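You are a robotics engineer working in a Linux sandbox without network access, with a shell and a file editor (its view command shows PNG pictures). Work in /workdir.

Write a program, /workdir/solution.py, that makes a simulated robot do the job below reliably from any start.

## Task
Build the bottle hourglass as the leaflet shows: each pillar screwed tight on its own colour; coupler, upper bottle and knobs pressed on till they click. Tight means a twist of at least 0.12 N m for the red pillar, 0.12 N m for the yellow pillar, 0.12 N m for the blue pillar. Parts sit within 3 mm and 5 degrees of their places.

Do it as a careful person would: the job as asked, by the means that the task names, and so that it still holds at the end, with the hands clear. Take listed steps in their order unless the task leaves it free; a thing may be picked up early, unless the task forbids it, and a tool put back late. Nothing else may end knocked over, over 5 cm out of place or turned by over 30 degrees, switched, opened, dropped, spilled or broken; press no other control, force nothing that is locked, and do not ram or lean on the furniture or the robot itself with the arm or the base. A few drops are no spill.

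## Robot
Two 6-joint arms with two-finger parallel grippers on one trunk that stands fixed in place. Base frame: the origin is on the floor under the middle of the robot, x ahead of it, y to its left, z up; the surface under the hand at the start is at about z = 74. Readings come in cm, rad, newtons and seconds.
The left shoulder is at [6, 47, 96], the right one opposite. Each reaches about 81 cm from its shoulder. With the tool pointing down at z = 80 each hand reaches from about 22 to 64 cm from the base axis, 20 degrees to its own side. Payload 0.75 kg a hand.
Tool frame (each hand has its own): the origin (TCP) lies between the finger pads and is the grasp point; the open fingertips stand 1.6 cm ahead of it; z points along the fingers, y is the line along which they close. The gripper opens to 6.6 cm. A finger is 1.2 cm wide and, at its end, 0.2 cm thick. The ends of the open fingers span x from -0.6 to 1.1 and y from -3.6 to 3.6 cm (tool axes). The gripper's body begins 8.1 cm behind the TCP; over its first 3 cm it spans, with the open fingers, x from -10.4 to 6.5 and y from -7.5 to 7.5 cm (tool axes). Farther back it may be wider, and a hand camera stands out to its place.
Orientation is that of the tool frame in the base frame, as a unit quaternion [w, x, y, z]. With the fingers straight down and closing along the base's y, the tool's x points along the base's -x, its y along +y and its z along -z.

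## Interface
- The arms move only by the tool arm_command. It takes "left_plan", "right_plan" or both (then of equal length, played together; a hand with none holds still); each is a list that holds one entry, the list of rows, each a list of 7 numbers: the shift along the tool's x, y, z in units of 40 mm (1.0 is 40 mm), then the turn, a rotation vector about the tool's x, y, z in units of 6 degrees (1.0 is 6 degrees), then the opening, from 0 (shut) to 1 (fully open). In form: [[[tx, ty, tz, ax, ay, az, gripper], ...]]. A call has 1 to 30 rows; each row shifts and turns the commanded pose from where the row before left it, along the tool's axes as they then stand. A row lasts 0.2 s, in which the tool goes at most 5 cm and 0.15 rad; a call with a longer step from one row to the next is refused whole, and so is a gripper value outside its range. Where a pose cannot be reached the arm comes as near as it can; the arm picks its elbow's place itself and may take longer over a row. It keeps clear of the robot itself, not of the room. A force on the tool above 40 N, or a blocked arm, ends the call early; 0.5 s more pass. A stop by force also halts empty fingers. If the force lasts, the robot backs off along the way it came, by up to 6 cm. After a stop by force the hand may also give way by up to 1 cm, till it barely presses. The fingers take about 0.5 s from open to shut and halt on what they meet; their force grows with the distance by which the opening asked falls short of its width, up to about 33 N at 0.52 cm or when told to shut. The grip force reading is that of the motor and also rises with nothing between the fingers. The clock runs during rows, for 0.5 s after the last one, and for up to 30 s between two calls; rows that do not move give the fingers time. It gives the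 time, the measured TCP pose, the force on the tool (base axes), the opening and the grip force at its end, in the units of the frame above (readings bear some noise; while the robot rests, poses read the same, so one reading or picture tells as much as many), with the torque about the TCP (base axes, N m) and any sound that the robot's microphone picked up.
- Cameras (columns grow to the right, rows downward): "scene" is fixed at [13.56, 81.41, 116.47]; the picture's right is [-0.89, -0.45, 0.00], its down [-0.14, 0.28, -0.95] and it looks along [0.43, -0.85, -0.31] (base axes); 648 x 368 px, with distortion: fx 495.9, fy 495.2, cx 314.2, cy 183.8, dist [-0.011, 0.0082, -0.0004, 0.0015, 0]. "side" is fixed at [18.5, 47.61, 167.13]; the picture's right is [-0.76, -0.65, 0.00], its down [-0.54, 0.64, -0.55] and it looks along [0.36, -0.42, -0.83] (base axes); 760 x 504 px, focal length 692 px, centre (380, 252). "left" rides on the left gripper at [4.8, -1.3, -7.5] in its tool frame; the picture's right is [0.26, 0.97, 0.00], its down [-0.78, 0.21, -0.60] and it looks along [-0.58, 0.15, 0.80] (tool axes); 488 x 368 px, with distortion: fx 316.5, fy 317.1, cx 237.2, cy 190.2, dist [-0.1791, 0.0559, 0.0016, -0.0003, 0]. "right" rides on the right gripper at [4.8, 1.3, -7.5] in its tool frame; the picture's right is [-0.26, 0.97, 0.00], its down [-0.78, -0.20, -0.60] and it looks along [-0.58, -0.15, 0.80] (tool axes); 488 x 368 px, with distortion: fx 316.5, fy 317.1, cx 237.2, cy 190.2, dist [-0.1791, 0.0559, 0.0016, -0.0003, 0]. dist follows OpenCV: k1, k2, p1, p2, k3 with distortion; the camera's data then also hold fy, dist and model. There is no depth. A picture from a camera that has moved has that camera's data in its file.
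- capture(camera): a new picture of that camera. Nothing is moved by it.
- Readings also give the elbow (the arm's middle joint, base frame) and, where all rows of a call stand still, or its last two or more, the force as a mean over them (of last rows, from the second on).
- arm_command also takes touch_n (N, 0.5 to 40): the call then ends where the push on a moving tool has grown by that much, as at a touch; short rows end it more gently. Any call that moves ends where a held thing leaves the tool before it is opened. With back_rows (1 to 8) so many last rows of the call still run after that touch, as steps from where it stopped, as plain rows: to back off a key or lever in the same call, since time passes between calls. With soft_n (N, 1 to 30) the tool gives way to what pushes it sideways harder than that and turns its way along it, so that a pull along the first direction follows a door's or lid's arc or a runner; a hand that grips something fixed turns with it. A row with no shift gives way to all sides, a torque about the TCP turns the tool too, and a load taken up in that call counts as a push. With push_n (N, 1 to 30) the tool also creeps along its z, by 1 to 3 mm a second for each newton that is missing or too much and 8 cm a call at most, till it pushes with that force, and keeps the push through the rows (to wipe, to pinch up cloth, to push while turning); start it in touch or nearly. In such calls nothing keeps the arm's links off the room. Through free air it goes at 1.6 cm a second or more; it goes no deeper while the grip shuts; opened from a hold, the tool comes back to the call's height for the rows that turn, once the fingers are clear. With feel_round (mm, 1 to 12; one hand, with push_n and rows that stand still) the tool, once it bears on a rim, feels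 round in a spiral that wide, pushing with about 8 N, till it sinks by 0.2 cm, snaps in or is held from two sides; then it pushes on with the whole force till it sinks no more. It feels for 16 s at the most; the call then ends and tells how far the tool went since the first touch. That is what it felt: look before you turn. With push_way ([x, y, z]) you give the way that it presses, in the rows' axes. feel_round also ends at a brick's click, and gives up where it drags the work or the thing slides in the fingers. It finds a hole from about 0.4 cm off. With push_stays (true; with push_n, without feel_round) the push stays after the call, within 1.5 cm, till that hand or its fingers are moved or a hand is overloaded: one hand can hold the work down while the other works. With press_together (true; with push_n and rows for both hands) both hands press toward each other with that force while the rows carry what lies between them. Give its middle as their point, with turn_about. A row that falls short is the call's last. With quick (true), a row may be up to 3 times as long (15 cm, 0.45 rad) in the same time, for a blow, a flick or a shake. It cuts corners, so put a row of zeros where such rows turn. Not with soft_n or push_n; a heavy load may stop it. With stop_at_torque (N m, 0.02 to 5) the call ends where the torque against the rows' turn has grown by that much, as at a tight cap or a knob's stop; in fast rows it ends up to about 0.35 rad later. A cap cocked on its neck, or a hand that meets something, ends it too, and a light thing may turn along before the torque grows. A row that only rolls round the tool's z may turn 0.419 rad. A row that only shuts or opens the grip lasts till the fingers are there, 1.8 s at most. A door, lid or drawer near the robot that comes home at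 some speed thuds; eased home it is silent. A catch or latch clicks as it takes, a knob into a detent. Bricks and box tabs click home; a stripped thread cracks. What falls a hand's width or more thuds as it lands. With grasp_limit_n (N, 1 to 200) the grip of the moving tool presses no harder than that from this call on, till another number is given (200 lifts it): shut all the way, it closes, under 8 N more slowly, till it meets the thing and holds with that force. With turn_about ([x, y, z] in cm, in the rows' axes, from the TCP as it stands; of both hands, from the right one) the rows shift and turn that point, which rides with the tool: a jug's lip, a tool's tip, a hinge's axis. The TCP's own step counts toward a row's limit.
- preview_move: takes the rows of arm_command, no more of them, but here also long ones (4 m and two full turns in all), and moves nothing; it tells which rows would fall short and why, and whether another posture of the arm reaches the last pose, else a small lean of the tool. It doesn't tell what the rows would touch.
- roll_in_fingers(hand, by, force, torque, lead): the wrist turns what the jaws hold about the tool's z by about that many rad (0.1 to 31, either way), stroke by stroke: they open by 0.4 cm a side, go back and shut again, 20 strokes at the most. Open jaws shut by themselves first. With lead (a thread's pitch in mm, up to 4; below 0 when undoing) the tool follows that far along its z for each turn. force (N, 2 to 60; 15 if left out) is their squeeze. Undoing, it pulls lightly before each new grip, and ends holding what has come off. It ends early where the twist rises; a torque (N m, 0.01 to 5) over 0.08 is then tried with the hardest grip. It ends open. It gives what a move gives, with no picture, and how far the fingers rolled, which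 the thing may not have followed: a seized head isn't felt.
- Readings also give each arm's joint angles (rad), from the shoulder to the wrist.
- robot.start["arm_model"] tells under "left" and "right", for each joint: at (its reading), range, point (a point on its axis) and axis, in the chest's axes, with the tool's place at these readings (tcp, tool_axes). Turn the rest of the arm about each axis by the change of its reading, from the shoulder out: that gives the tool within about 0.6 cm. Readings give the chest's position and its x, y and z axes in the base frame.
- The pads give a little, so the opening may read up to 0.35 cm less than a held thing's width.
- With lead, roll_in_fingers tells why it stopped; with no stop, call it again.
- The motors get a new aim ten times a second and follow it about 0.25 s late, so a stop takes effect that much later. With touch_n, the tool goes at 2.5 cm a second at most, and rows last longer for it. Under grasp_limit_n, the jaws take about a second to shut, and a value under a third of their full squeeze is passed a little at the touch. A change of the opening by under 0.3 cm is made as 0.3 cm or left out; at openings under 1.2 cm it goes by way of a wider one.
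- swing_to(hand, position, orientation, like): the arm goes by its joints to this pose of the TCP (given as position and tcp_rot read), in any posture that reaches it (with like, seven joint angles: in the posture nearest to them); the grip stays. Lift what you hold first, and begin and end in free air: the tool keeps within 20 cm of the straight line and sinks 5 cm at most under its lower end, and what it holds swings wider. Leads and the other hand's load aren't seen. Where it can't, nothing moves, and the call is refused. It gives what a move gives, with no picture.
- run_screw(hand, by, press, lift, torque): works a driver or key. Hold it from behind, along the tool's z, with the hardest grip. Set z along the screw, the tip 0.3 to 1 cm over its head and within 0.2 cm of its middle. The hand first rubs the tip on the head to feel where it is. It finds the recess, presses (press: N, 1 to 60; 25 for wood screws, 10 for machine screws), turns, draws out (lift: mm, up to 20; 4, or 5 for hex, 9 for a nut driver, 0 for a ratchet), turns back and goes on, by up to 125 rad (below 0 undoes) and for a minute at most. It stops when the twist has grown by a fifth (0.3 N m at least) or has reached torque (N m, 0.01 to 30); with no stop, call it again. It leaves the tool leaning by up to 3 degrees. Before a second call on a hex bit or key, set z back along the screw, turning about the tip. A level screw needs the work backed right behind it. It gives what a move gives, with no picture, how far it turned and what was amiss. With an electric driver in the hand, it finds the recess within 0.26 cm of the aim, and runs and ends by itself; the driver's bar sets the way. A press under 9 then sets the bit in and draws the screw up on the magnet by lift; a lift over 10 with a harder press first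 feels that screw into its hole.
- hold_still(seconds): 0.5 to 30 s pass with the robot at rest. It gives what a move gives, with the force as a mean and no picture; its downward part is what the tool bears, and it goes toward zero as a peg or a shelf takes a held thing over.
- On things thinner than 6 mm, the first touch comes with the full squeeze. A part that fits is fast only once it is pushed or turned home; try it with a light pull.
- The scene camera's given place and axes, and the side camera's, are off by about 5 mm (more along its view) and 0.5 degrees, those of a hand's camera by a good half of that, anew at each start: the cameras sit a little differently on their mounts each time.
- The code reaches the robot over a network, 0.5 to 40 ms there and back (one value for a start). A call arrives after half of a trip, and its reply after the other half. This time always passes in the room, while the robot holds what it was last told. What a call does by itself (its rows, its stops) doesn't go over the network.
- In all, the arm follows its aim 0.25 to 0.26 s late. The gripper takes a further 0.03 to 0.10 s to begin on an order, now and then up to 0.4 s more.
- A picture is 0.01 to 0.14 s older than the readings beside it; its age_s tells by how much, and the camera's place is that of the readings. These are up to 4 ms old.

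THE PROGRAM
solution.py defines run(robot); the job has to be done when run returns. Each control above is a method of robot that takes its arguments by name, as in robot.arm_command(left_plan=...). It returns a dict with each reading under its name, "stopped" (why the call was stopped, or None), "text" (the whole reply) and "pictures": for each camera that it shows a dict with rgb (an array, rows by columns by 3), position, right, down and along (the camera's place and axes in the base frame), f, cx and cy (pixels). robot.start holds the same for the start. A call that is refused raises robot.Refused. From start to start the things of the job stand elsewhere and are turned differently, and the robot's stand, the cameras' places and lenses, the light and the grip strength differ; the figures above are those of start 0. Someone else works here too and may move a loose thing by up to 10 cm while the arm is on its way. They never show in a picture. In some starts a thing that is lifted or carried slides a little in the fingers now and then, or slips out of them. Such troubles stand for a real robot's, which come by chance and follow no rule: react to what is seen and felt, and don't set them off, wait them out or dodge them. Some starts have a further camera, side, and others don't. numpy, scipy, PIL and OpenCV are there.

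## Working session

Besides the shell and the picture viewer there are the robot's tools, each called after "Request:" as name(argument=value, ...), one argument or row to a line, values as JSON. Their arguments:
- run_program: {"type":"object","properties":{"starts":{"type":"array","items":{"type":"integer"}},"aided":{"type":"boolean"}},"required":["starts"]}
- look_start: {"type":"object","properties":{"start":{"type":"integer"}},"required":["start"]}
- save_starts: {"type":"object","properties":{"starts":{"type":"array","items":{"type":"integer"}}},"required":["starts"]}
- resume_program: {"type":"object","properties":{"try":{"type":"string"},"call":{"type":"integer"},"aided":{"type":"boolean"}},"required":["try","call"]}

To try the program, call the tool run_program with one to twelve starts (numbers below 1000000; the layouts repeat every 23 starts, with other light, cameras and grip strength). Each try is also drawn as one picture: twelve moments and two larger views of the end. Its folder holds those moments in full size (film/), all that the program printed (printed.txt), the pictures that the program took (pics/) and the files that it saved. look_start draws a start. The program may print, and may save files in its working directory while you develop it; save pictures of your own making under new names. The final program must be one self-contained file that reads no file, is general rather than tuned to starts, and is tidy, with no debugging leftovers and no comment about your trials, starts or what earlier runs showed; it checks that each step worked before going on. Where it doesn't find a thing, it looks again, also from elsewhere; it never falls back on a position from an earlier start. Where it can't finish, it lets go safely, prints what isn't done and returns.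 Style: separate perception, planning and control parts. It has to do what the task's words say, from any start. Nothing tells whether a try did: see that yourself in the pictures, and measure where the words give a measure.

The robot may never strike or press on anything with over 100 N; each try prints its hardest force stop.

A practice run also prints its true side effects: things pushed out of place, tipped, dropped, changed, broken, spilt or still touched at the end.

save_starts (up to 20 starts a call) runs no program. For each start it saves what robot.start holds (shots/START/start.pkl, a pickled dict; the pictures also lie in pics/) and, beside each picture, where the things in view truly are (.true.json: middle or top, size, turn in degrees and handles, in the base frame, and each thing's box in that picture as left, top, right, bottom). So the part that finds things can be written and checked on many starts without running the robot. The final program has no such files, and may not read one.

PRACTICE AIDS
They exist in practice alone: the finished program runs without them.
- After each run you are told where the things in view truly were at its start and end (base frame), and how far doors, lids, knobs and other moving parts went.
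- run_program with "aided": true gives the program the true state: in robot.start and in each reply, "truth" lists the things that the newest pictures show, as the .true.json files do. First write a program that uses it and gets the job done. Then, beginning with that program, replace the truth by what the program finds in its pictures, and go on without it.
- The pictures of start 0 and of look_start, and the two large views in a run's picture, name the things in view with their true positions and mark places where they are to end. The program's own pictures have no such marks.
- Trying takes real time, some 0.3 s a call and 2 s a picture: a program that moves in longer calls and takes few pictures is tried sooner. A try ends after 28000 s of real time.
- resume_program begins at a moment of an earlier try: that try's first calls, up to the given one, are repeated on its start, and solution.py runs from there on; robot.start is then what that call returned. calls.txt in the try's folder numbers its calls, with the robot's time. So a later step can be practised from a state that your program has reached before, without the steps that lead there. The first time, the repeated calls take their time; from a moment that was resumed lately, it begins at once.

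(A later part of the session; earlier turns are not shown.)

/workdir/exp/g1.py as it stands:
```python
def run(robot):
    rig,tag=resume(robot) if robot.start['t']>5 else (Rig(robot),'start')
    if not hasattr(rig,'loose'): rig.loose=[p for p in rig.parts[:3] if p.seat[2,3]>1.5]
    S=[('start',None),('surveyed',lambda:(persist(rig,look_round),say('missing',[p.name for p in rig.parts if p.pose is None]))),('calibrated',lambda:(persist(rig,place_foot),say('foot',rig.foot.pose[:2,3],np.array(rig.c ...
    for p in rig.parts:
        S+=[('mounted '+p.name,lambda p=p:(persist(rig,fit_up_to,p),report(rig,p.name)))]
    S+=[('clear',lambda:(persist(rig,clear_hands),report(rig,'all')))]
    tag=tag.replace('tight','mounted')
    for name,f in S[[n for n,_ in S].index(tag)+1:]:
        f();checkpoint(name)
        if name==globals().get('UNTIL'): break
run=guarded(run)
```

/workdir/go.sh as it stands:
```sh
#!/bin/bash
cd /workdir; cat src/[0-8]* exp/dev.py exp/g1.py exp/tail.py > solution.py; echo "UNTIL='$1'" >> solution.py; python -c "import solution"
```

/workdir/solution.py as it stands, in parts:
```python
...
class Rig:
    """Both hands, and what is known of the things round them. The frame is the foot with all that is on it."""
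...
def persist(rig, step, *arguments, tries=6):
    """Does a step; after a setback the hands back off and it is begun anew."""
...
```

```bash
cd /workdir && cat src/60_hand.py src/55_parts.py
```

```text
# ======================================================================================
# Control
# ======================================================================================

class Setback(Exception):
    """A move did not go as planned; the step that made it may be tried again."""


class NoWay(Setback):
    """A move was not begun, since no free way was found for it."""


class Refusal(Setback):
    """The robot did not take a move."""


class JointPlay:
    """How the soft joints trail their aims: they sag, and friction holds them within a band."""

    STIFFNESS = np.array([80, 250, 230, 55, 72, 20])
    # Per joint, in mrad: a constant, the sag per N m, the friction and its rise per N m; then a
    # further constant and friction that hold only round the present posture.
    TYPICAL = np.array([[0, 0, 4.8, 0, 0, 0], [0, 2.92, 2.8, 1.37, 0, 0], [0, 2.5, 5, 1, 0, 0],
                        [0, 25, 2.4, 4, 0, 0], [1, 7, 2.5, 2, 0, 0], [0, 0, 4.3, 0, 0, 0]]) / 1000
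    SPREAD = np.array([[1, 1, 2, 1, 1, 1.5], [2, 0.3, 2, 0.3, 2, 1.5], [2, 0.4, 2.5, 0.4, 2, 1.5],
                       [1, 15, 1, 4, 5, 3], [2, 3, 1, 2, 3, 2], [1, 1, 1.5, 1, 2, 2]]) / 1000
    NOISE = np.array([1.5, 1.8, 2, 5, 4, 5]) / 1000

    def __init__(self, arm):
        self.arm = arm
        self.terms = self.TYPICAL.copy()
        self.covariance = np.array([np.diag(row ** 2) for row in self.SPREAD])

    def features(self, q, way, exerted=0):
        torques, ones = self.arm.gravity_torques(q), np.ones(6)
        return np.c_[ones, torques, -way, -way * np.abs(torques - exerted), ones, -way]

    def aim_for(self, q, way, force=(0, 0, 0)):
        """The aim that brings the joints to q, moving this way, with the hand exerting a force."""
        exerted = self.arm.jacobian(q)[:3].T @ force / 100
        return q - np.sum(self.features(q, way, exerted) * self.terms, axis=1) + exerted / self.STIFFNESS

    def learn(self, q, aim, runs):
        """Takes in the end of a free move, with the signed lengths of the joints' last runs."""
        kept = np.r_[np.ones(4), np.full(2, 0.97 * np.exp(-np.abs(runs).max()))]
        self.terms *= kept
        for j, features in enumerate(self.features(q, np.sign(runs))):
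            covariance = self.covariance[j] * np.outer(kept, kept) + np.diag((1 - kept ** 2) * self.SPREAD[j] ** 2)
            surprise, spread = q[j] - aim[j] - features @ self.terms[j], covariance @ features
            noise = self.NOISE[j] ** 2 + (0.008 * np.exp(-abs(runs[j]) / 0.005)) ** 2 + (surprise / 4) ** 2
            self.terms[j] += spread * surprise / (features @ spread + noise)
            self.covariance[j] = covariance - np.outer(spread, spread) / (features @ spread + noise)


class Hand:
    """Moves one hand to true poses, making up for its arm's sag and friction."""

    FULL_OPENING = 6.6

    def __init__(self, robot, name, start):
        self.robot, self.name = robot, name
        self.arm = ArmModel(name, start)
        self.play = JointPlay(self.arm)
        self.opening = self.FULL_OPENING
        self.way = np.zeros(6)
        self.other = self.held = self.hold = None
        self.gripped, self.way_out, self.heard = 0.0, [], ""
        self.take_readings(start)
        self.aim = self.play.aim_for(self.q, self.way)
        self.goal = self.q

    @property
    def pose(self):
        return self.arm.true_pose(self.q)

    @property
    def load(self):
        if self.held is None:
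            return Load(self.opening)
        return Load(self.width, self.held.shape, self.hold, max(tilt_of(self.held.pose), self.held.lean) + 0.1)

    def bodies(self):
        return self.arm.bodies(self.q, self.width)

    def take_readings(self, reply):
        """The position reading is finer than the joint readings and is used to sharpen them."""
        q = np.delete(np.array(reply[self.name + "_joint angles"], float), 2)
        jacobian = self.arm.jacobian(q)[:3]
        miss = np.array(reply[self.name + "_position"]) - self.arm.read_pose(q)[:3, 3]
        self.q = q + jacobian.T @ np.linalg.solve(jacobian @ jacobian.T + 30 * np.eye(3), miss)
        self.width = reply[self.name + "_grip_width"]
        self.force = np.array(reply[self.name + "_wrist_force"])
        self.twist = reply[self.name + "_wrist_torque"][2]
        self.reply = reply
        if self.held is not None:
            self.held.pose = self.pose @ self.hold

    def call(self, control, **arguments):
        try:
            self.take_readings(control(**arguments))
        except self.robot.Refused as refusal:
            raise Refusal(f"the {self.name} arm refused a move: {refusal}") from refusal
        self.other.take_readings(self.reply)
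        self.heard += str(self.reply.get("heard", ""))
        if self.reply["stopped"]:
            for hand in (self, self.other):
                hand.aim = hand.goal = hand.q
        for hand in (self, self.other):
            if hand.held is not None and hand.width < max(hand.gripped - 0.6, 0.4 * hand.gripped):
                lost, hand.held = hand.held, None
                lost.pose = resting(lost.shape, np.eye(3), lost.middle, TABLE)
                raise Setback(f"the {lost.name} slipped out of the fingers")
        if self.reply["stopped"]:
            raise Setback(f"the {self.name} arm was {self.reply['stopped']}")
        if "out of reach" in self.reply["text"]:
            self.aim, self.goal = self.play.aim_for(self.q, self.way), self.q
            raise Setback(f"the {self.name} arm fell short")

    def play_aims(self, aims, **options):
        """Sends joint aims as rows, one each."""
        for first in range(0, len(aims), 30):
            rows = []
            for aim in aims[first:first + 30]:
                step = inverse(self.arm.read_pose(self.aim)) @ self.arm.read_pose(aim)
                rows.append([*step[:3, 3] / 4, *turn_vector(step[:3, :3]) / (6 * DEG),
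                             self.opening / self.FULL_OPENING])
                self.aim = aim
            self.call(self.robot.arm_command, **{self.name + "_plan": [np.array(rows).tolist()]}, **options)

    def swing(self, q):
        """Goes to a posture by the joints, in free air; where the robot finds no way itself, it is led by rows."""
        travel = q - self.q
        aim = self.play.aim_for(q, np.sign(travel))
        pose = self.arm.read_pose(aim)
        order = dict(hand=self.name, position=pose[:3, 3].tolist(), like=np.insert(aim, 2, 0).tolist(),
                     orientation=np.roll(Rotation.from_matrix(pose[:3, :3]).as_quat(), 1).tolist())
        try:
            self.call(self.robot.swing_to, **order)
        except Refusal:
            self.play_aims(self.paced(list(np.linspace(self.aim, aim, 20)), 3.0))
            with contextlib.suppress(Refusal):
                self.call(self.robot.swing_to, **order)
        self.aim, self.goal, self.way = aim, q, np.sign(travel)
        if np.abs(self.q - q)[[0, 1, 2, 4]].max() > 0.12:
            self.aim, self.goal = self.arm.nearest_reading(pose, self.q), self.q
            raise Setback(f"the {self.name} arm did not reach its posture")
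        self.play.learn(self.q, self.aim, travel)

    def follow(self, postures, pace=2.5, force=None):
        """Goes through postures at a pace in cm a row; a move without force teaches the model of the play."""
        aims, last, run = [self.aim], self.q, np.zeros(6)
        for q in postures:
            way = np.where(np.abs(q - last) > 0.001, np.sign(q - last), self.way)
            run = np.where(way == self.way, run, 0) + np.abs(q - last)
            self.way, last = way, q
            aims.append(self.play.aim_for(q, way, np.zeros(3) if force is None else force))
        self.play_aims(self.paced(aims, pace))
        self.goal = postures[-1]
        if force is None:
            self.play.learn(self.q, self.aim, self.way * run)

    def paced(self, aims, pace):
        """Spreads a chain of aims over rows that keep to the pace."""
        poses = [self.arm.read_pose(aim) for aim in aims]
        steps = [difference(b, a) for a, b in zip(poses, poses[1:])]
        rows = [max(np.linalg.norm(s[:3]) / pace, np.linalg.norm(s[3:]) / 0.11,
                    np.abs(b - a).max() / 0.2, 0.01) for s, a, b in zip(steps, aims, aims[1:])]
        times = np.r_[0, np.cumsum(rows)]
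        ticks = np.linspace(0, times[-1], int(np.ceil(times[-1])) + 1)[1:]
        return list(np.array([np.interp(ticks, times, column) for column in np.transpose(aims)]).T)

    def move(self, *poses, **options):
        """Goes along straight lines through poses."""
        postures = self.arm.line(self.goal, poses, 0.3)
        if postures is None:
            raise Setback(f"the {self.name} arm cannot follow the line")
        self.follow(postures, **options)

    def poses_at(self, postures, motion=np.eye(4)):
        return [motion @ self.arm.true_pose(q) for q in postures]

    def go_in(self, way_out, motion=np.eye(4)):
        """Enters a tight spot backwards along the postures of a way out, which has moved by a motion."""
        self.way_out = self.poses_at(way_out, motion)
        self.move(*self.way_out[::-1], pace=1.0)

    def withdraw(self):
        """Leaves a tight spot by the way that was laid down for it."""
        if self.way_out:
            nearest = np.argmin([np.linalg.norm(pose[:3, 3] - self.pose[:3, 3]) for pose in self.way_out])
            offset = self.pose @ inverse(self.way_out[nearest])
            self.goal = self.q
            self.move(*[offset @ pose for pose in self.way_out[min(nearest + 1, len(self.way_out) - 1):]], pace=1.0)
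            self.way_out = []

    def home_in(self, pose, tolerance):
        """Corrects the hand's place, if need be twice."""
        for _ in range(2):
            if np.linalg.norm((self.pose - pose)[:3, 3]) > tolerance:
                self.goal = self.q
                self.move(pose, pace=0.6)

    def stirring(self, point):
        """The slight turn about a point of the hand that keeps all joints running while it sinks by 1 cm.

        A joint that barely moves sticks, and the hand then neither finds its way nor gives.
        """
        jacobian = self.arm.jacobian(self.q)
        jacobian[:3] += np.cross(jacobian[3:].T, self.pose[:3, :3] @ point).T
        turns = np.array(list(itertools.product(*np.outer([0.03, 0.03, 0.06], np.linspace(-1, 1, 7)))))
        runs = np.c_[np.tile(-UP, (len(turns), 1)), turns] @ np.linalg.inv(jacobian).T
        doubts = np.linalg.norm(jacobian[:2], axis=0) * 0.004 * np.exp(-np.abs(runs) / 0.01)
        return turns[np.argmin(np.sum(doubts ** 2, axis=1) + turns ** 2 @ [0.8, 0.8, 0.2])]

    def land(self, pose, point, depth):
        """Brings a point of the hand straight down through its place at a pose, and on by a depth."""
        spot, stir = transform(pose, point), self.stirring(point)
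        poses = [shifted(turned_about(pose, spot, turn(stir * min(drop, 0.2))), -drop * UP) for drop in (-HOVER, -0.4, 0, depth)]
        self.goal = self.q
        self.move(poses[0], pace=0.8)
        self.goal = self.q
        self.move(*poses[1:], pace=0.5, force=np.zeros(3))

    def work_in(self, pose, point, force, sway):
        """Pushes down at a pose with a force, swaying about a point of the hand."""
        spot, stir = transform(pose, point), self.stirring(point)
        self.goal = self.q
        self.move(*[turned_about(pose, spot, turn(stir * sway * side)) for side in (-1, 1, 0)], pace=0.5, force=-force * UP)

    def push(self, pose, force):
        """Pushes straight down at a pose with a force."""
        q = self.arm.nearest_reading(inverse(self.arm.stand(self.arm.errors)) @ pose, self.q) - self.arm.errors[:6]
        self.way = np.clip(self.arm.jacobian(q)[:3].T @ (-force * UP) / 30, -1, 1)
        self.play_aims(self.paced([self.aim, self.play.aim_for(q, self.way, -force * UP)], 0.4))
        self.goal = self.q

    def relax(self):
        """Lets the joints' aims go back to where the hand stands."""
        self.way, self.goal = np.zeros(6), self.q
        self.play_aims(self.paced([self.aim, self.play.aim_for(self.q, self.way)], 0.8))

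    def roll(self, angles):
        """Turns the wrist about the fingers' direction, by one angle a row."""
        self.play_aims([self.aim - np.r_[np.zeros(5), self.arm.side * angle] for angle in np.cumsum(angles)])
        self.goal = np.r_[self.goal[:5], self.q[5]]

    def roll_to(self, angle):
        """Turns the wrist to an angle from its middle."""
        way = angle + self.arm.side * self.aim[5]
        count = int(abs(way) / 0.4) + 1
        self.roll(np.full(count, way / count))

    def grip(self, opening, limit=200):
        self.opening = float(np.clip(opening, 0, self.FULL_OPENING))
        self.play_aims([self.aim] * (3 if limit > 100 else 5), grasp_limit_n=limit)

    def shoot(self):
        data = self.robot.capture(camera=self.name)["pictures"][self.name]
        fingers = [body for body in self.bodies() if body.name == "finger"]
        return Picture(data, self.arm, self.q, fingers + self.other.bodies())


HOVER = 0.6
TIGHT_PILLAR = 1.45
FINGERTIPS = np.array([0.35, 0, 1.5])
KNURL = 17 * UP


@dataclass(eq=False)
class Part(Body):
    """A part of the leaflet: its seat in the foot's frame, the side whose hand fits it, and how it does so.

    `grips` serve for fitting it and `handles` for only moving it. The part goes onto its base by `depth`, under
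    a push of `force`, and slides the last `drop` by its own weight; carried, it may tilt by `lean`.
    """

    seat: np.ndarray = None
    base: Body = None
    side: int = LEFT
    grips: list = None
    handles: list = None
    depth: float = 0.0
    force: float = 8.0
    clicks: bool = False
    lean: float = np.pi
    drop: float = 0.0


def handles(height, width, depth):
    """Grips round a turned part at a height, from all directions."""
    return grips([0, 0, height], (0, 20, -20, 40, -40, 55, -55, 70, -70, 85, -85), width, min(width + 1.4, 6.6), depth)


def leaflet(foot):
    """The parts in the order in which they go on the foot."""
    parts = []

    def add(name, shape, height, base, side, holds, spare_holds, depth, spot=(0, 0), **push):
        parts.append(Part(name, shape, None, make_pose([*spot, height]), base, side, holds, spare_holds, depth, **push))
        return parts[-1]

    steep, posts = (60, 50, 70, 40, 80), list(zip(PILLAR_COLOURS, PILLAR_SPOTS))
    holds = (grips([0, 0, 10.3], (25, 15, 35, 45), 1.3, 3.4, 0.2)
             + grips([0, 0, 10.3], (25, 12, 38), 1.3, 3.4, 0.95, drawback=0.4))
    pillars = [add(f"{colour} pillar", PILLARS[colour], 1.75, foot, LEFT, holds, handles(10.3, 1.3, 0.95), 0.45, spot)
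               for colour, spot in posts]
    holds = [grip for y in (2.45, -2.45) for grip in grips([0.15, y, 2.5], (29, 27, 32), 0.4, 1.3, 0.6)]
    cup = add("lower cup", LOWER_CUP, 1.35, foot, RIGHT, holds, handles(1.6, 5.25, 1.1), 0.85)
    holds = grips([0, 0, 8.1], (20, 10, 30), 1.7, 2.6, 0.3)
    sand = add("sand bottle", SAND_BOTTLE, 2.64, cup, RIGHT, holds, handles(3.6, 4.2, 0.6), 1.0, lean=0.5)
    holds = grips([0, 0, 2.1], (27, 25, 30, 22), 2.6, 3.3, 0.9)
    coupler = add("coupler", COUPLER, 10.24, sand, RIGHT, holds, handles(1.5, 2.6, 0.9), 1.4, force=29, clicks=True)
    holds = grips([0, 0, 7.9], steep, 4.2, 5.2, 0.6)
    empty = add("empty bottle", EMPTY_BOTTLE, 11.84, coupler, RIGHT, holds, handles(5.4, 4.2, 0.6), 1.4, force=29, clicks=True)
    holds = grips([0, 0, 1.95], steep, 1.2, 2.6, 1.25)
    lid = add("upper cup", UPPER_CUP, 19.84, empty, RIGHT, holds, handles(0.8, 5.25, 1.25), 1.0)
    holds = [grip for way in (0, np.pi) for grip in grips([2.9, 0, 0.5], (65, 55, 75, 45, 85), 2.1, 3.6, 1.25, way)]
    add("yoke", YOKE, 21.34, lid, LEFT, holds, holds, 2.8)
    holds = (grips([0, 0, 0.35], (70, 60, 80, 50), 1.8, 3.2, 1.44, across=0.6)
             + grips([0, 0, 0.42], (55, 48, 42, 65), 1.8, 2.6, 1.44, across=0.78, drawback=0.3))
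    for (colour, spot), pillar in zip(posts, pillars):
        add(f"collar on the {colour} pillar", COLLAR, 22.34, pillar, LEFT, holds, holds, 1.8, spot, drop=0.4)
    holds = (grips([0, 0, 1.1], (65, 55, 75, 45, 35, 25, 15, 5), 2.0, 3.4, 1.05)
             + grips([0, 0, 1.05], (60, 50, 42, 70), 2.0, 2.9, 1.25, across=0.65, drawback=0.3))
    for (colour, spot), pillar in zip(posts, pillars):
        add(f"knob on the {colour} pillar", KNOB, 23.14, pillar, LEFT, holds, handles(1.05, 2.0, 1.15), 1.0, spot,
            force=29, clicks=True)
    return parts


@dataclass
class Transfer:
    """The grip, stance and opening for taking a part, and where to rest it if it cannot go to its seat at once."""

    merit: float
    grip: Grip
    stance: Stance
    opening: float
    rest: np.ndarray = None


def gaps_of_frame(foot):
    """The level ways out between the pillars."""
    return [foot.pose[:3, :3] @ level((60 + 120 * k) * DEG) for k in range(3)]


def seating_stance(space, part, grip, foot, least=ROOMY):
    return best_stance(space, part.shape, shifted(foot.pose @ part.seat, part.drop * UP), grip,
                       part.depth - part.drop + HOVER, grip.opening, gaps_of_frame(foot), least)


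def takings(space, part, pose, holds, foot, least):
    """The ways to take a part from a pose by each of some grips, with the fingers wide open where there is room."""
    on_frame = np.linalg.norm((pose - foot.pose)[:2, 3]) < FOOT.radius
    lift = part.depth + HOVER if on_frame else 3.0 if part.shape.height > 12 else 2.0
    for grip in holds:
        found = []
        for opening in (min(max(grip.opening, grip.width + 1.9), 6.6), grip.opening):
            stance = best_stance(space, part.shape, pose, grip, lift, opening, gaps_of_frame(foot) * int(on_frame), least)
            if stance is not None:
                found.append(Transfer(0.5 * stance.merit - grip.drawback + 0.1 * (opening - grip.opening), grip, stance, opening))
                if stance.merit > 0.5:
                    break
        if found:
            yield max(found, key=lambda transfer: transfer.merit)


def transfers(space, part, pose, foot, least=ROOMY):
    """The ways to take a part from a pose straight to its seat."""
    for transfer in takings(space, part, pose, part.grips, foot, least):
        seating = seating_stance(space, part, transfer.grip, foot)
        if seating is not None:
            transfer.merit += seating.merit
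            yield transfer


def resting_places(space, part):
    """Poses in which a part can rest at a handy, free spot: standing, then tilted as it is, then lying."""
    spots = np.array(list(itertools.product(range(32, 61), part.side * np.arange(8, 43), [TRAY_FLOOR + 0.3])))
    room = np.min([shape.distance(transform(into, spots)) for body, (shape, into) in zip(space.bodies, space.obstacles)
                   if body.name != "tray floor"], axis=0) - max(part.shape.radius, part.shape.height / 2)
    merits = np.minimum(room, 5) - 0.15 * np.abs(np.linalg.norm((spots - space.arm.shoulder)[:, :2], axis=1) - 44)
    standing = [np.eye(3)] * (part.shape not in PILLARS.values())
    tilts = [tilt_of(part.pose)] * int(part.shape is KNOB and tilt_of(part.pose) > 1) or [np.pi / 2]
    lying = [about_z(k * np.pi / 4) @ about_y(tilt) for tilt in tilts for k in range(8) if part.shape is not YOKE]
    for _ in range(2):
        spot = spots[np.argmax(merits)]
        merits[np.linalg.norm(spots - spot, axis=1) < 7] = -np.inf
        for rotation in standing + lying:
            yield resting(part.shape, rotation, spot, floor_under(spot, space.bodies))


def resting_stance(space, part, pose, grip):
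    return best_stance(space, part.shape, pose, grip, 2.0, min(grip.width + 1.2, 6.6))


def plan_transfer(space, part, foot, least=ROOMY):
    """The best way to take a part from where it lies to its seat or, failing that, to a better rest; or None."""
    direct = max(transfers(space, part, part.pose, foot, least), key=lambda transfer: transfer.merit, default=None)
    if direct is not None:
        return direct
    moves = sorted(takings(space, part, part.pose, part.handles, foot, least), key=lambda transfer: -transfer.merit)
    halfway = None
    for pose in resting_places(space, part) if moves else []:
        move = next((move for move in moves if resting_stance(space, part, pose, move.grip)), None)
        if move is not None and any(transfers(space, part, pose, foot)):
            return replace(move, rest=pose)
        if move is not None and halfway is None and tilt_of(pose) < tilt_of(part.pose) - 1:
            halfway = replace(move, rest=pose)
    return halfway


def way_onto_foot(space, foot, radii, pitches):
    """The postures from shut fingertips just over the foot, at one of some radii, out into free air."""
    speck, best = tube(0.1, 0, 0.1, "wood"), (-np.inf, None)
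    for rank, (radius, pitch) in enumerate(itertools.product(radii, pitches)):
        grip = grips([-radius, 0, 0.8 + FOOT.height], [pitch], 0, 0, FINGERTIPS[2])[0]
        stance = best[0] < 0.3 - 0.05 * rank and best_stance(space, speck, foot.pose, grip, 0, 0, gaps_of_frame(foot))
        if stance and stance.merit - 0.05 * rank > best[0]:
            best = stance.merit - 0.05 * rank, stance.loaded
    if best[1] is None:
        raise NoWay(f"the {space.arm.name} hand cannot reach the foot")
    return best[1]


def way_to_knurl(space, pillar):
    """The postures from upright fingers at both sides of a pillar's knurl out into free air."""
    knurl = transform(pillar.pose, KNURL)
    inward = unit((space.arm.shoulder - knurl) * [1, 1, 0])
    q = space.arm.nearest_posture(make_pose(knurl, leaning(heading(-inward), np.pi / 2)), np.zeros(6))
    way = [] if q is None else space.way_out(q, Load(3.6), 0, [unit(inward + rise * UP) for rise in (0, 0.6, 1.5)])[1]
    if not way:
        raise NoWay(f"the {pillar.name} is out of reach from above")
    return way


def onto(pose, target, shape):
    """The least motion that takes a shape from a pose to one that looks the same as the target."""
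    rotation = aligning(pose[:3, 2], target[:3, 2])
    if isinstance(shape, Plate):
        twist = heading((target[:3, :3].T @ rotation @ pose[:3, :3])[:, 0])
        rotation = turn(-target[:3, 2] * wrapped(twist, 2 * np.pi / shape.symmetry)) @ rotation
    middle = transform(pose, shape.middle)
    return make_pose(transform(target, shape.middle) - rotation @ middle, rotation)


def watching_postures(space, points, occluders, load, elevations):
    """Two postures from which a camera sees some points well, from different sides."""
    views, target = [], points.mean(0)
    for swerve, elevation in itertools.product(range(-60, 61, 20), elevations):
        q = nearest_view(space, target, 12, swerve, elevation, 0, load)
        if q is not None:
            eye = (space.arm.true_pose(q) @ space.arm.true_mount())[:3, 3]
            seen = 1 - hidden(points, eye, occluders, 0.2).mean()
            views.append(((seen + 0.05) ** 2 / np.linalg.norm(eye - target) * np.cos(elevation * DEG), heading(eye - target), q))
    pair = max(itertools.combinations(views, 2), default=views,
               key=lambda ab: ab[0][0] * ab[1][0] * (abs(np.sin(ab[0][1] - ab[1][1])) + 0.05))
    return [q for _, _, q in sorted(pair, key=lambda view: view[0])]


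def foot_path(foot, things, shoulder):
    """Where to slide the foot's middle, step by step, so that a hand can stand upright over each pillar."""
    cells = np.stack(np.meshgrid(np.arange(27, 64, 0.5), np.arange(-20, 20, 0.5), indexing="ij"), axis=-1)
    points = np.vstack([transform(body.pose, body.shape.points)[:, :2] for body in things if body is not foot])
    room = KDTree(points).query(cells)[0] - FOOT.radius
    pillars = transform(foot.pose, at_height(PILLAR_SPOTS, 0))[:, :2] - foot.pose[:2, 3]
    reach = np.linalg.norm(cells[..., None, :] + pillars - shoulder[:2], axis=-1).max(-1)
    costs = 0.3 * (np.maximum(reach - 53, 0) ** 2 + np.maximum(4 - room, 0) ** 2 + np.maximum(32 - cells[..., 0], 0) ** 2
                   + 0.2 * np.maximum(cells[..., 1] - 4, 0) ** 2)
    tolls, ends = 0.01 + 0.003 * np.maximum(4 - room, 0) ** 3, costs
    for _ in range(150):
        costs = np.minimum(ends, tolls + np.minimum(minimum_filter(costs, footprint=[[0, 1, 0], [1, 0, 1], [0, 1, 0]]),
                                                    minimum_filter(costs, 3) + 0.4 * tolls))
    path = [np.unravel_index(np.linalg.norm(cells - foot.pose[:2, 3], axis=-1).argmin(), costs.shape)]
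    while costs[path[-1]] < ends[path[-1]]:
        around = itertools.product(*[range(max(k - 1, 0), min(k + 2, n)) for k, n in zip(path[-1], costs.shape)])
        path.append(min(around, key=lambda cell: costs[cell]))
    return uniform_filter1d(np.array([cells[cell] for cell in path]), 7, axis=0, mode="nearest")
```

```bash
cd /workdir && cat > src/90_run.py <<'EOF'


def run(robot):
    rig = Rig(robot)
    try:
        persist(rig, look_round)
        persist(rig, place_foot)
        for part in rig.parts:
            persist(rig, fit_up_to, part)
    except Setback:
        print("Not mounted:", ", ".join(part.name for part in rig.parts if part not in rig.frame) or "nothing")
        print("Not tight:", ", ".join(part.name for part in rig.loose) or "nothing")
    else:
        print("The hourglass is built.")
    with contextlib.suppress(Setback):
        persist(rig, clear_hands, tries=3)
EOF
cat > final.sh <<'EOF'
#!/bin/bash
cd /workdir; cat src/[0-9]* | grep -v -E '^\s*(if .*: )?say\(' > solution.py; python -c "import solution" && grep -c say solution.py; wc -l solution.py
EOF
chmod +x final.sh; ./final.sh; python -m pyflakes solution.py 2>&1 | head; ./go.sh ''; cat src/50_planning.py
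```

```text
0
2359 solution.py
python3.13: No module named pyflakes


# ======================================================================================
# Planning
# ======================================================================================

# The least gap between a hand and other things: as a rule, and as a last resort.
ROOMY, GRAZING = 0.08, -0.15


@dataclass
class Load:
    """What a hand has between its fingers: their opening, and a shape with its pose in the tool frame."""

    opening: float
    shape: object = None
    pose: np.ndarray = None
    lean: float = np.pi


class Space:
    """The room that one arm has among obstacles. The cage between the pillars is no free air, but it may be entered."""

    FAR, SAFE, FREE = 3.0, 2.2, 1.5
    FOREARM = np.outer(np.arange(4, 32, 3), UP)

    def __init__(self, arm, obstacles):
        self.arm, self.bodies = arm, list(obstacles)
        self.obstacles = [(body.shape, inverse(body.pose)) for body in obstacles]
        corners = [transform(body.pose, body.shape.points) for body in obstacles]
        self.low = np.array([c.min(0) for c in corners]) - self.FAR
        self.high = np.array([c.max(0) for c in corners]) + self.FAR

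    def solid(self):
        return Space(self.arm, [body for body in self.bodies if body.shape is not CAGE])

    def gaps(self, postures, load, table=True):
        """The least distance to the obstacles and the table at each posture, up to FAR."""
        cloud, padding = self.arm.gripper.cloud(load.opening)
        if load.shape is not None:
            cloud = np.vstack([cloud, transform(load.pose, load.shape.points)])
        padding = np.r_[padding, np.zeros(len(cloud) - len(padding)), np.full(len(self.FOREARM), 4.5)]
        links = [self.arm.links(q) for q in postures]
        points = np.array([np.vstack([transform(tool, cloud), transform(forearm, self.FOREARM)])
                           for _, forearm, tool in links], np.float32)
        gaps = np.minimum((points[..., 2] - padding).min(1) - TABLE * table, self.FAR)
        lows, highs = points.min(1) - 2, points.max(1) + 2
        for (shape, into), low, high in zip(self.obstacles, self.low, self.high):
            near = np.flatnonzero(np.all((highs > low) & (lows < high), axis=1))
            if len(near):
                within = np.all(np.abs(points[near] - (low + high) / 2) < (high - low) / 2 + padding[:, None], axis=2)
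                rows, columns = np.nonzero(within)
                distances = shape.distance(transform(into, points[near[rows], columns])) - padding[columns]
                np.minimum.at(gaps, near[rows], distances)
        return gaps

    def way_out(self, q, load, lift=0.0, ways=()):
        """The roomiest way from a tight spot into free air: up by `lift`, then along a line or two.

        It gives the least gap on the way and the postures, from q on.
        """
        pose = self.arm.true_pose(q)
        lifted = shifted(pose, lift * UP)
        rise = self.arm.line(q, [lifted]) if lift else []
        if rise is None:
            return -np.inf, []
        rise = [q] + rise
        start, back = self.solid.gaps(rise, Load(load.opening)).min(), -pose[:3, 2]
        flat = unit(back * [1, 1, 0] + 0.05 * UP)
        choices = [[19 * way] for way in (back, unit(back + UP), flat, *ways)]
        best = -np.inf, -np.inf, []
        for shifts in choices + [[26 * UP], [0.7 * flat + UP, 0.7 * flat + 26 * UP]]:
            traced = self.arm.trace(rise[-1], [shifted(lifted, shift) for shift in shifts], 1.2)
            line, gaps, count = [], np.zeros(0), 0
            while not count and gaps.min(initial=np.inf) > max(best[0] - 0.1, 0):
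                more = [p for p in itertools.islice(traced, 4) if p is not None]
                if not more:
                    break
                line, gaps = line + more, np.r_[gaps, self.solid.gaps(more, load)]
                count = next((k + 1 for k in range(max(len(line) - len(more), 1), len(line))
                              if gaps[k] >= self.FREE and self.gaps([line[k]], load)[0] >= self.FREE), 0)
            if count:
                least = min(start, gaps[:count].min())
                merit = min(least, 1.0) + 0.1 * min(gaps[:count].min(), 1.0) - 0.008 * count
                if merit > best[0]:
                    best = merit, least, rise + line[:count]
        return best[1:]

    def swing_path(self, start, end):
        steps = np.abs(end - start) @ [40, 40, 30, 10, 15, 8] / 2.5
        return list(np.linspace(start, end, int(steps) + 2))

    def detours(self, q):
        """Postures like q, drawn up and back."""
        pose = self.arm.read_pose(q)
        inward = unit((self.arm.shoulder - pose[:3, 3]) * [1, 1, 0])
        found = [q]
        for up, back in list(itertools.product((0, 5, 12, 22), (0, 7, 17)))[1:]:
            via = np.r_[self.arm.nearest_reading(shifted(pose, up * UP + back * inward), q)[:3], q[3:]]
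            via[4] -= (via[1:3] - q[1:3]).sum() * np.cos(q[3])
            if np.any(via != q) and np.all(via > self.arm.limits[0] + 0.06) and np.all(via < self.arm.limits[1] - 0.06):
                found.append(via)
        return found

    def route(self, start, end, load):
        """The postures to swing through from start to end, or None."""
        ends = [(self.arm.true_pose(q)[:3, 3], gap) for q, gap in zip((start, end), self.gaps([start, end], load))]
        known = {}

        def clear(a, b):
            key = a.tobytes() + b.tobytes()
            if key not in known:
                path = self.swing_path(a, b)
                poses = np.array([self.arm.true_pose(q) for q in path])
                needed = np.minimum(self.SAFE, np.min([min(gap, self.FREE) - 0.3 + 0.15 * np.linalg.norm(
                    poses[:, :3, 3] - place, axis=1) for place, gap in ends], axis=0))
                upright = load.shape is None or max(tilt_of(pose @ load.pose) for pose in poses) <= load.lean
                known[key] = (upright and np.all(self.gaps(path[::4], load) >= needed[::4])
                              and np.all(self.gaps(path, load) >= needed))
            return known[key]

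        def legs(*stops):
            return [(a, b) for a, b in zip(stops, stops[1:]) if np.any(a != b)]

        routes = [legs(start, a, b, end) for a in self.detours(start) for b in self.detours(end)]
        for route in sorted(routes, key=lambda r: sum(len(self.swing_path(*leg)) + 6 for leg in r)):
            if all(clear(*leg) for leg in route[:1] + route[::-1]):
                return [b for _, b in route]
        return None


@dataclass
class Grip:
    """A way to hold a part: the tool's pose in the part's frame, the width there and the opening to come with."""

    pose: np.ndarray
    width: float
    opening: float
    drawback: float = 0.0


def grips(spot, pitches, width, opening, depth=0.0, azimuth=0.0, across=0.35, drawback=0.0):
    """Grips on a spot of a part, `depth` ahead of the TCP and `across` along its x; the first pitch is liked best."""
    return [Grip(make_pose(spot, leaning(azimuth, pitch * DEG)) @ make_pose([-across, 0, -depth]),
                 width, opening, drawback + 0.004 * abs(pitch - pitches[0])) for pitch in pitches]


@dataclass
class Stance:
    """A posture at a part, with the ways between it and free air, each starting at that posture."""

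    merit: float
    q: np.ndarray
    loaded: list
    empty: list


def best_stance(space, shape, pose, grip, lift, opening, ways=(), least=ROOMY):
    """Finds the best turn round a part's axis at which to take it from a pose or leave it there."""
    held = Load(grip.width, shape if grip.width else None, inverse(grip.pose))
    turns = np.arange(shape.symmetry) * 2 * np.pi / shape.symmetry
    postures = [q for angle in turns for q in space.arm.postures(pose @ make_pose(rotation=about_z(angle)) @ grip.pose)
                if abs(q[3]) < 2.4]
    if not postures:
        return None
    gaps = np.minimum(space.solid.gaps(postures, Load(opening)), space.solid.gaps(postures, Load(grip.width)))
    merits = np.minimum(gaps, 1.0) - [space.arm.strain(q) for q in postures]
    around = Space(space.arm, space.bodies + [Body("part", shape, pose)])
    best = None
    for k in [k for k in np.argsort(-merits) if gaps[k] > least][:6]:
        if best and best.merit > merits[k] - 0.05:
            break
        loaded_gap, loaded = space.way_out(postures[k], held, lift, ways)
        empty_gap, empty = around.way_out(postures[k], Load(opening), 0, ways)
        gap = min(loaded_gap, gaps[k], empty_gap + 0.7)
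        merit = min(gap, 1.0) - space.arm.strain(postures[k])
        if min(loaded_gap, empty_gap + 0.15) > least and (best is None or merit > best.merit):
            best = Stance(merit, postures[k], loaded, empty)
    return best


def view_postures(arm, target, distance, swerve, elevation, roll, dodge=9 * DEG):
    """The postures from which the camera looks at a target, swerved from the shoulder's line to it.

    The target lies by `dodge` off the middle of the picture, on the side away from the fingers.
    """
    along = about_z(heading(target - arm.shoulder) + swerve * DEG) @ about_y(elevation * DEG)[:, 0]
    down = unit(UP - along * along[2])
    axes = np.c_[np.cross(down, along), down, along] @ about_z((roll - 15 * arm.side) * DEG) @ turn([-dodge, 0, 0])
    postures = arm.postures(make_pose(target - distance * along, axes) @ inverse(arm.true_mount()))
    return [q for q in postures if abs(q[3]) < 2.2 and abs(q[5]) < 2.7]


def nearest_view(space, target, least_distance, swerve, elevation, roll, load):
    """The posture in free air that has such a view from the least distance, or None."""
    postures = [q for distance in least_distance * 1.09 ** np.arange(11)
                for q in view_postures(space.arm, target, distance, swerve, elevation, roll)]
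    return next((q for q in postures if space.gaps([q], load)[0] > space.SAFE + 0.2), None)
```

```bash
cd /workdir && cat src/40_survey.py src/35_calibration.py; cat tools/says.py
```

```text
LIKELY, SURE = 0.38, 0.5


def resting(shape, rotation, spot, floor):
    """The pose of a shape that rests on a floor with its middle over a spot."""
    middle = rotation[:, 2] * shape.height / 2
    return make_pose([spot[0] - middle[0], spot[1] - middle[1], floor - (shape.points @ rotation[2]).min()], rotation)


def floor_under(spot, things):
    on_tray = any(np.all(np.abs(transform(inverse(body.pose), [*spot[:2], TABLE])[:2]) < TRAY.corners[2])
                  for body in things if body.name == "tray floor")
    return TRAY_FLOOR if on_tray else TABLE


def nearest_pictures(pictures, points, count):
    """The pictures that show some of the points, the fullest and nearest first."""
    def worth(picture):
        share = sample(picture.free_view(), picture.project(points)[None], cv2.INTER_NEAREST).mean()
        return share / np.linalg.norm(picture.camera[:3, 3] - points.mean(0)) ** 2

    return [picture for picture in sorted(pictures, key=worth, reverse=True)[:count] if worth(picture) > 0]


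def sweep(pictures, shape, rotations, area, step=0.25, tile=8.0):
    """Tries a resting shape all over an area; gives the best score, spot and rotation of each patch."""
    if not rotations:
        return []
    ticks = np.arange(step / 2, tile, step) - tile / 2
    shifts = np.stack(np.meshgrid(ticks, ticks), axis=-1).reshape(-1, 2)
    found = []
    for centre in itertools.product(*[np.arange(low + tile / 2, high + tile / 2, tile) for low, high in area]):
        corners = at_height(centre + circle(max(tile / 2, shape.radius), 8), TRAY_FLOOR + shape.height / 2)
        chosen = nearest_pictures(pictures, corners, 3)
        scores = np.zeros((len(rotations), len(shifts)))
        for score, rotation in zip(scores, rotations):
            body, counts = Body("trial", shape, resting(shape, rotation, centre, TABLE + 0.3 * (shape is not TRAY))), 20
            for picture in chosen:
                edges = picture.outline(body, 5)
                edges = edges.where(np.linspace(0, len(edges.points) - 1, 40).astype(int))
                pixels, normals = picture.trace(edges)
                slopes = picture.project(edges.points + np.eye(2, 3)[:, None]) - pixels
                spots = pixels[:, None] + shifts @ slopes.transpose(1, 0, 2)
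                free = sample(picture.free_view(), spots, cv2.INTER_NEAREST)
                score += np.sum(picture.fits(edges, normals, spots) * free, axis=0)
                counts = counts + free.sum(0)
            score /= counts
        best = scores.max(0).reshape(len(ticks), -1).astype(np.float32)
        for k in np.flatnonzero((best == cv2.dilate(best, np.ones((7, 7)))) & (best > 0.15)):
            found.append((best.flat[k], centre + shifts[k], rotations[scores[:, k].argmax()]))
    return sorted(found, key=lambda trial: -trial[0])


def evidence(pictures, body, things):
    """How well pictures bear out a body: about 0.2 by chance and 0.4 to 0.8 where it is."""
    total, count = 0.0, 12
    for picture in pictures:
        edges = picture.edges(body, things, 3)
        if len(edges.points):
            pixels, normals = picture.trace(edges)
            total += picture.fits(edges, normals, pixels[:, None] + [[-0.5], [0.5]] * normals[:, None]).max(1).sum()
            count += len(pixels)
    return total / count


def settle(pictures, body, things, spread, reach=6):
    """Fits a body to the pictures that show it best, and gives the evidence for it."""
    chosen = [copy.copy(picture) for picture in nearest_pictures(pictures, transform(body.pose, body.shape.points[::3]), 4)]
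    Fit(chosen, [Guess([body], np.array(spread))], things).run(reach)
    return evidence(chosen, body, things)


def overlaps(body, things):
    """Whether a body takes up the room of any of the things; it may stand in the stands."""
    for other in things:
        if other.name == "stand":
            continue
        for a, b in ((body, other), (other, body)):
            points = transform(inverse(b.pose) @ a.pose, a.shape.points)
            inside = b.shape.distance(points)
            if isinstance(b.shape, Lathe) and b.shape.height < 4:
                inside = np.maximum(np.hypot(*points[:, :2].T) - b.shape.radius,
                                    np.abs(points[:, 2] - b.shape.height / 2) - b.shape.height / 2)
            if inside.min() < -0.15 and np.mean(inside < 0.1) > 0.1 or np.linalg.norm(a.middle - b.middle) < 0.8:
                return True
    return False


def standing_turns(shape):
    return [about_z(angle * DEG) for angle in range(0, 360 // shape.symmetry, 8)]


def lying_turns(shape):
    count = 12 if shape.height < 4 else 3 * int(shape.height) + 6
    return [about_z(k * 2 * np.pi / count) @ about_y(np.pi / 2) for k in range(count)] if isinstance(shape, Lathe) else []


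def candidates(pictures, shape, rotations, area, things, count):
    """The likeliest resting bodies of a shape that are not among the things, each with its evidence."""
    found, stilts = [], 0.9 * (shape is YOKE)
    for _, spot, rotation in sweep(pictures, shape, rotations, area):
        body = Body("", shape, resting(shape, rotation, spot, floor_under(spot, things) + stilts))
        if len(found) < count and not overlaps(body, things + [other for _, other in found]):
            found.append((settle(pictures, body, things, [0.4, 0.4, 0.03 + stilts, 0.005, 0.005, 0.07]), body))
    return [(score, body) for score, body in found if not overlaps(body, things)]


def find_tray(pictures, side, things):
    """The fittings of the tray on one side, or none if the pictures do not show it."""
    turns = [about_z(angle * DEG) for angle in range(-21, 22, 3)]
    best = SURE, None
    for _, spot, rotation in sweep(pictures, TRAY, turns, [(46, 62), sorted((8 * side, 40 * side))], 0.5)[:3]:
        tray = Body("tray", TRAY, resting(TRAY, rotation, spot, TABLE))
        score = [settle(pictures, tray, things, [0.5, 0.5, 0.03, 0.002, 0.002, 0.05]) for _ in range(2)][-1]
        best = max(best, (score, tray.pose), key=lambda trial: trial[0])
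    return [] if best[1] is None else [Body(b.name, b.shape, best[1] @ b.pose) for b in TRAY_FITTINGS[side]]


def find_parts(pictures, parts, area, things):
    """Gives parts the poses that together explain the pictures best; those not found get None."""
    choices = []
    for shape in dict.fromkeys(part.shape for part in parts):
        alike = [part for part in parts if part.shape is shape]
        found = candidates(pictures, shape, standing_turns(shape), area, things, len(alike) + 2)
        if sum(score > SURE for score, _ in found) < len(alike):
            found += candidates(pictures, shape, lying_turns(shape), area, things, len(alike) + 2)
        found = [(score - LIKELY, body) for score, body in found if score > LIKELY]
        choices.append((alike, list(itertools.combinations(found + [(0, None)] * len(alike), len(alike)))))
    plans = [(0, [])]
    clash = functools.cache(lambda a, b: a is not None and b is not None and overlaps(a, [b]))
    for _, options in choices:
        plans = [(total + sum(score for score, _ in option), bodies + [body for _, body in option])
                 for total, bodies in plans for option in options]
        plans = [plan for plan in plans if not any(clash(*pair) for pair in itertools.combinations(plan[1], 2))]
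        plans = sorted(plans, key=lambda plan: -plan[0])[:60]
    for part, body in zip([part for alike, _ in choices for part in alike], plans[0][1]):
        part.pose = None if body is None else body.pose


def examine(pictures, part, things):
    """Fits a loose part to close pictures, trying a small one every way up; gives the share of its edges found."""
    shape, floor, cameras = part.shape, floor_under(part.middle, things), 1.7 * Fit.CAMERA_SPREAD
    others = [body for body in things if body is not part]
    Fit(pictures, [Guess([part], np.array([0.5, 0.5, 0.15, 0.05, 0.05, 0.05]))], others, cameras).run()
    poses = [part.pose]
    if shape in (KNOB, COUPLER):
        turns = [np.eye(3), about_y(np.pi), *lying_turns(shape)]
        poses += [resting(shape, rotation, part.middle, floor) for rotation in turns]
    trials = [Guess([Body(part.name, shape, pose)], np.array([0.2, 0.2, 0.1, 0.15, 0.15, 0.15])) for pose in poses]
    for guess in trials:
        copies = [copy.copy(picture) for picture in pictures]
        for reach in (6, 1):
            Fit(copies, [guess], others).run(reach)
    best = max(trials, key=lambda guess: np.sum(guess.support - 0.55))
    part.pose = best.bodies[0].pose
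    if tilt_of(part.pose) < (15 if shape is KNOB else 4) * DEG:
        part.pose = turned_about(part.pose, part.middle, aligning(part.pose[:3, 2], UP))
    return share_found(best)


def paint_spots(picture, colour, height):
    """The middles of the patches of a paint that are about as large as a ring on the foot."""
    hue, saturation, value = cv2.split(cv2.cvtColor(picture.rgb.astype(np.uint8), cv2.COLOR_RGB2HSV))
    mask = {"red": ((hue < 5) | (hue > 168)) & (saturation > 90) & (value > 90),
            "yellow": (hue > 19) & (hue < 36) & (saturation > 100) & (value > 120),
            "blue": (hue > 103) & (hue < 135) & (saturation > 60) & (value > 60)}[colour]
    for contour in cv2.findContours(mask.astype(np.uint8), cv2.RETR_EXTERNAL, cv2.CHAIN_APPROX_NONE)[0]:
        if len(contour) > 15:
            middle, radius = cv2.minEnclosingCircle(picture.on_level(contour, height)[:, :2].astype(np.float32))
            if 1.0 < radius < 2.1:
                yield np.array([*middle, TABLE])


def find_foot(picture, others):
    """The foot's pose as this picture shows it, from any two of its coloured rings, or None."""
    spots = [list(paint_spots(picture, colour, TABLE + FOOT.height)) for colour in PILLAR_COLOURS]
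    best, camera = (0.55, None, picture.camera), picture.camera
    for i, j in ((0, 1), (1, 2), (2, 0)):
        side = PILLAR_SPOTS[j] - PILLAR_SPOTS[i]
        for a, b in itertools.product(spots[i], spots[j]):
            if abs(np.linalg.norm(b - a) / np.linalg.norm(side) - 1) < 0.15 and best[0] < 0.8:
                rotation = about_z(heading(b - a) - heading(side))
                middle = (a + b) / 2 - rotation[:, :2] @ (PILLAR_SPOTS[i] + side / 2)
                foot, picture.camera = Body("foot", FOOT, make_pose(middle, rotation)), camera
                guess = Guess([foot], STILL)
                for _ in range(2):
                    Fit([picture], [guess], others, Calibration.LOOSE).run(reach=3)
                if len(guess.support) > 80 and guess.support.mean() > best[0]:
                    best = guess.support.mean(), foot.pose, picture.camera
    picture.camera = best[2]
    return best[1]


class Calibration:
    """Learns the errors of both arms, and the foot's place, from where the cameras see the foot.

    The foot gets a new place whenever it may have moved.
    """

    LOOSE = np.array([3.0] * 3 + [4 * DEG] * 3)
    NOISE = np.array([0.04] * 3 + [0.08 * DEG] * 3)

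    def __init__(self, arms):
        self.arms, self.sightings, self.places = arms, [], []

    @property
    def foot_pose(self):
        return make_pose([*self.places[-1][:2], TABLE], about_z(self.places[-1][2]))

    def new_place(self, pose):
        self.places.append(np.array([*pose[:2, 3], heading(pose[:, 0])]))

    def add(self, picture, frame, others):
        """Takes in a picture whose camera has been fitted to the frame, the bodies fixed on the foot."""
        guess = Guess(frame, STILL)
        fit = Fit([picture], [guess], others, self.LOOSE).run(reach=0)
        if guess.support.sum() < 60 or guess.support.mean() < 0.5:
            return False
        arm, q, given = picture.arm, picture.q, picture.given
        camera = arm.true_camera(q, given)
        slopes = np.zeros((6, len(self.arms), len(arm.errors)))
        slopes[:, self.arms.index(arm)] = np.transpose([
            difference(arm.true_camera(q, given, arm.errors + 1e-4 * change), camera) / 1e-4
            for change in np.eye(len(arm.errors))])
        weight = np.linalg.inv(fit.covariance[6:, 6:] + np.diag(self.NOISE ** 2))
        self.sightings.append((arm, q, given, inverse(frame[0].pose) @ picture.camera,
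                               slopes.reshape(6, -1), weight, len(self.places) - 1))
        for _ in range(4):
            self.improve()
        return True

    def improve(self):
        """One Gauss-Newton step over all sightings, in which those that disagree count little."""
        errors = np.concatenate([arm.errors for arm in self.arms])
        prior = np.tile(ArmModel.ERROR_SPREAD, len(self.arms)) ** -2
        normal = np.diag(np.r_[prior, np.full(3 * len(self.places), 0.01)])
        gradient, self.surprises = np.r_[prior * errors, np.zeros(3 * len(self.places))], []
        for arm, q, given, seen, slopes, weight, place in self.sightings:
            x, y, yaw = self.places[place]
            measured = make_pose([x, y, TABLE], about_z(yaw)) @ seen
            miss = difference(arm.true_camera(q, given), measured)
            moves = np.zeros((6, len(self.places), 3))
            moves[:, place] = np.c_[np.eye(6, 2), np.r_[np.cross(UP, measured[:3, 3] - [x, y, 0]), UP]]
            jacobian = np.c_[slopes, -moves.reshape(6, -1)]
            self.surprises.append(np.sqrt(miss @ weight @ miss))
            weighted = jacobian.T @ weight / max(1.0, self.surprises[-1] / 4)
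            normal, gradient = normal + weighted @ jacobian, gradient + weighted @ miss
        step = -np.linalg.solve(normal, gradient)
        for arm, values in zip(self.arms, np.split(errors + step[:len(errors)], len(self.arms))):
            arm.errors = values
        self.places = list(self.places + step[len(errors):].reshape(-1, 3))
import sys,pickle,glob,re
pat=sys.argv[2] if len(sys.argv)>2 else ''
g=sys.argv[1] if len(sys.argv)>1 and sys.argv[1]!='-' else sorted(glob.glob('/workdir/runs/*'))[-1].split('/')[-1][:3]+'*'
for d in sorted(glob.glob('/workdir/runs/'+g)):
    print('==',d.split('/')[-1]);f=open(d+'/log.pkl','rb');k=-1
    C=[l.split() for l in open(d+'/calls.txt')];C=[(int(c[0]),float(c[1])) for c in C if c and c[0].isdigit()]
    while True:
        try: e=pickle.load(f)
        except EOFError: break
        if e['kind']=='pic': k=e['index']
        x=e['text'] if e['kind']=='say' else '# %s (call %d, pic %d)'%(e['tag'],max([n for n,t in C if t<=e['t']+0.4],default=0),k) if e['kind']=='state' else None
        if x and re.search(pat,x) and not re.match(r'twist 0\.(0|1[0-3]|1 )',x): print('%4.0f'%e['t'],re.sub(r'(\.\d\d)\d+',r'\1',re.sub(r' +',' ',x.replace('array','').replace('np.float64','')))[:450])
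```

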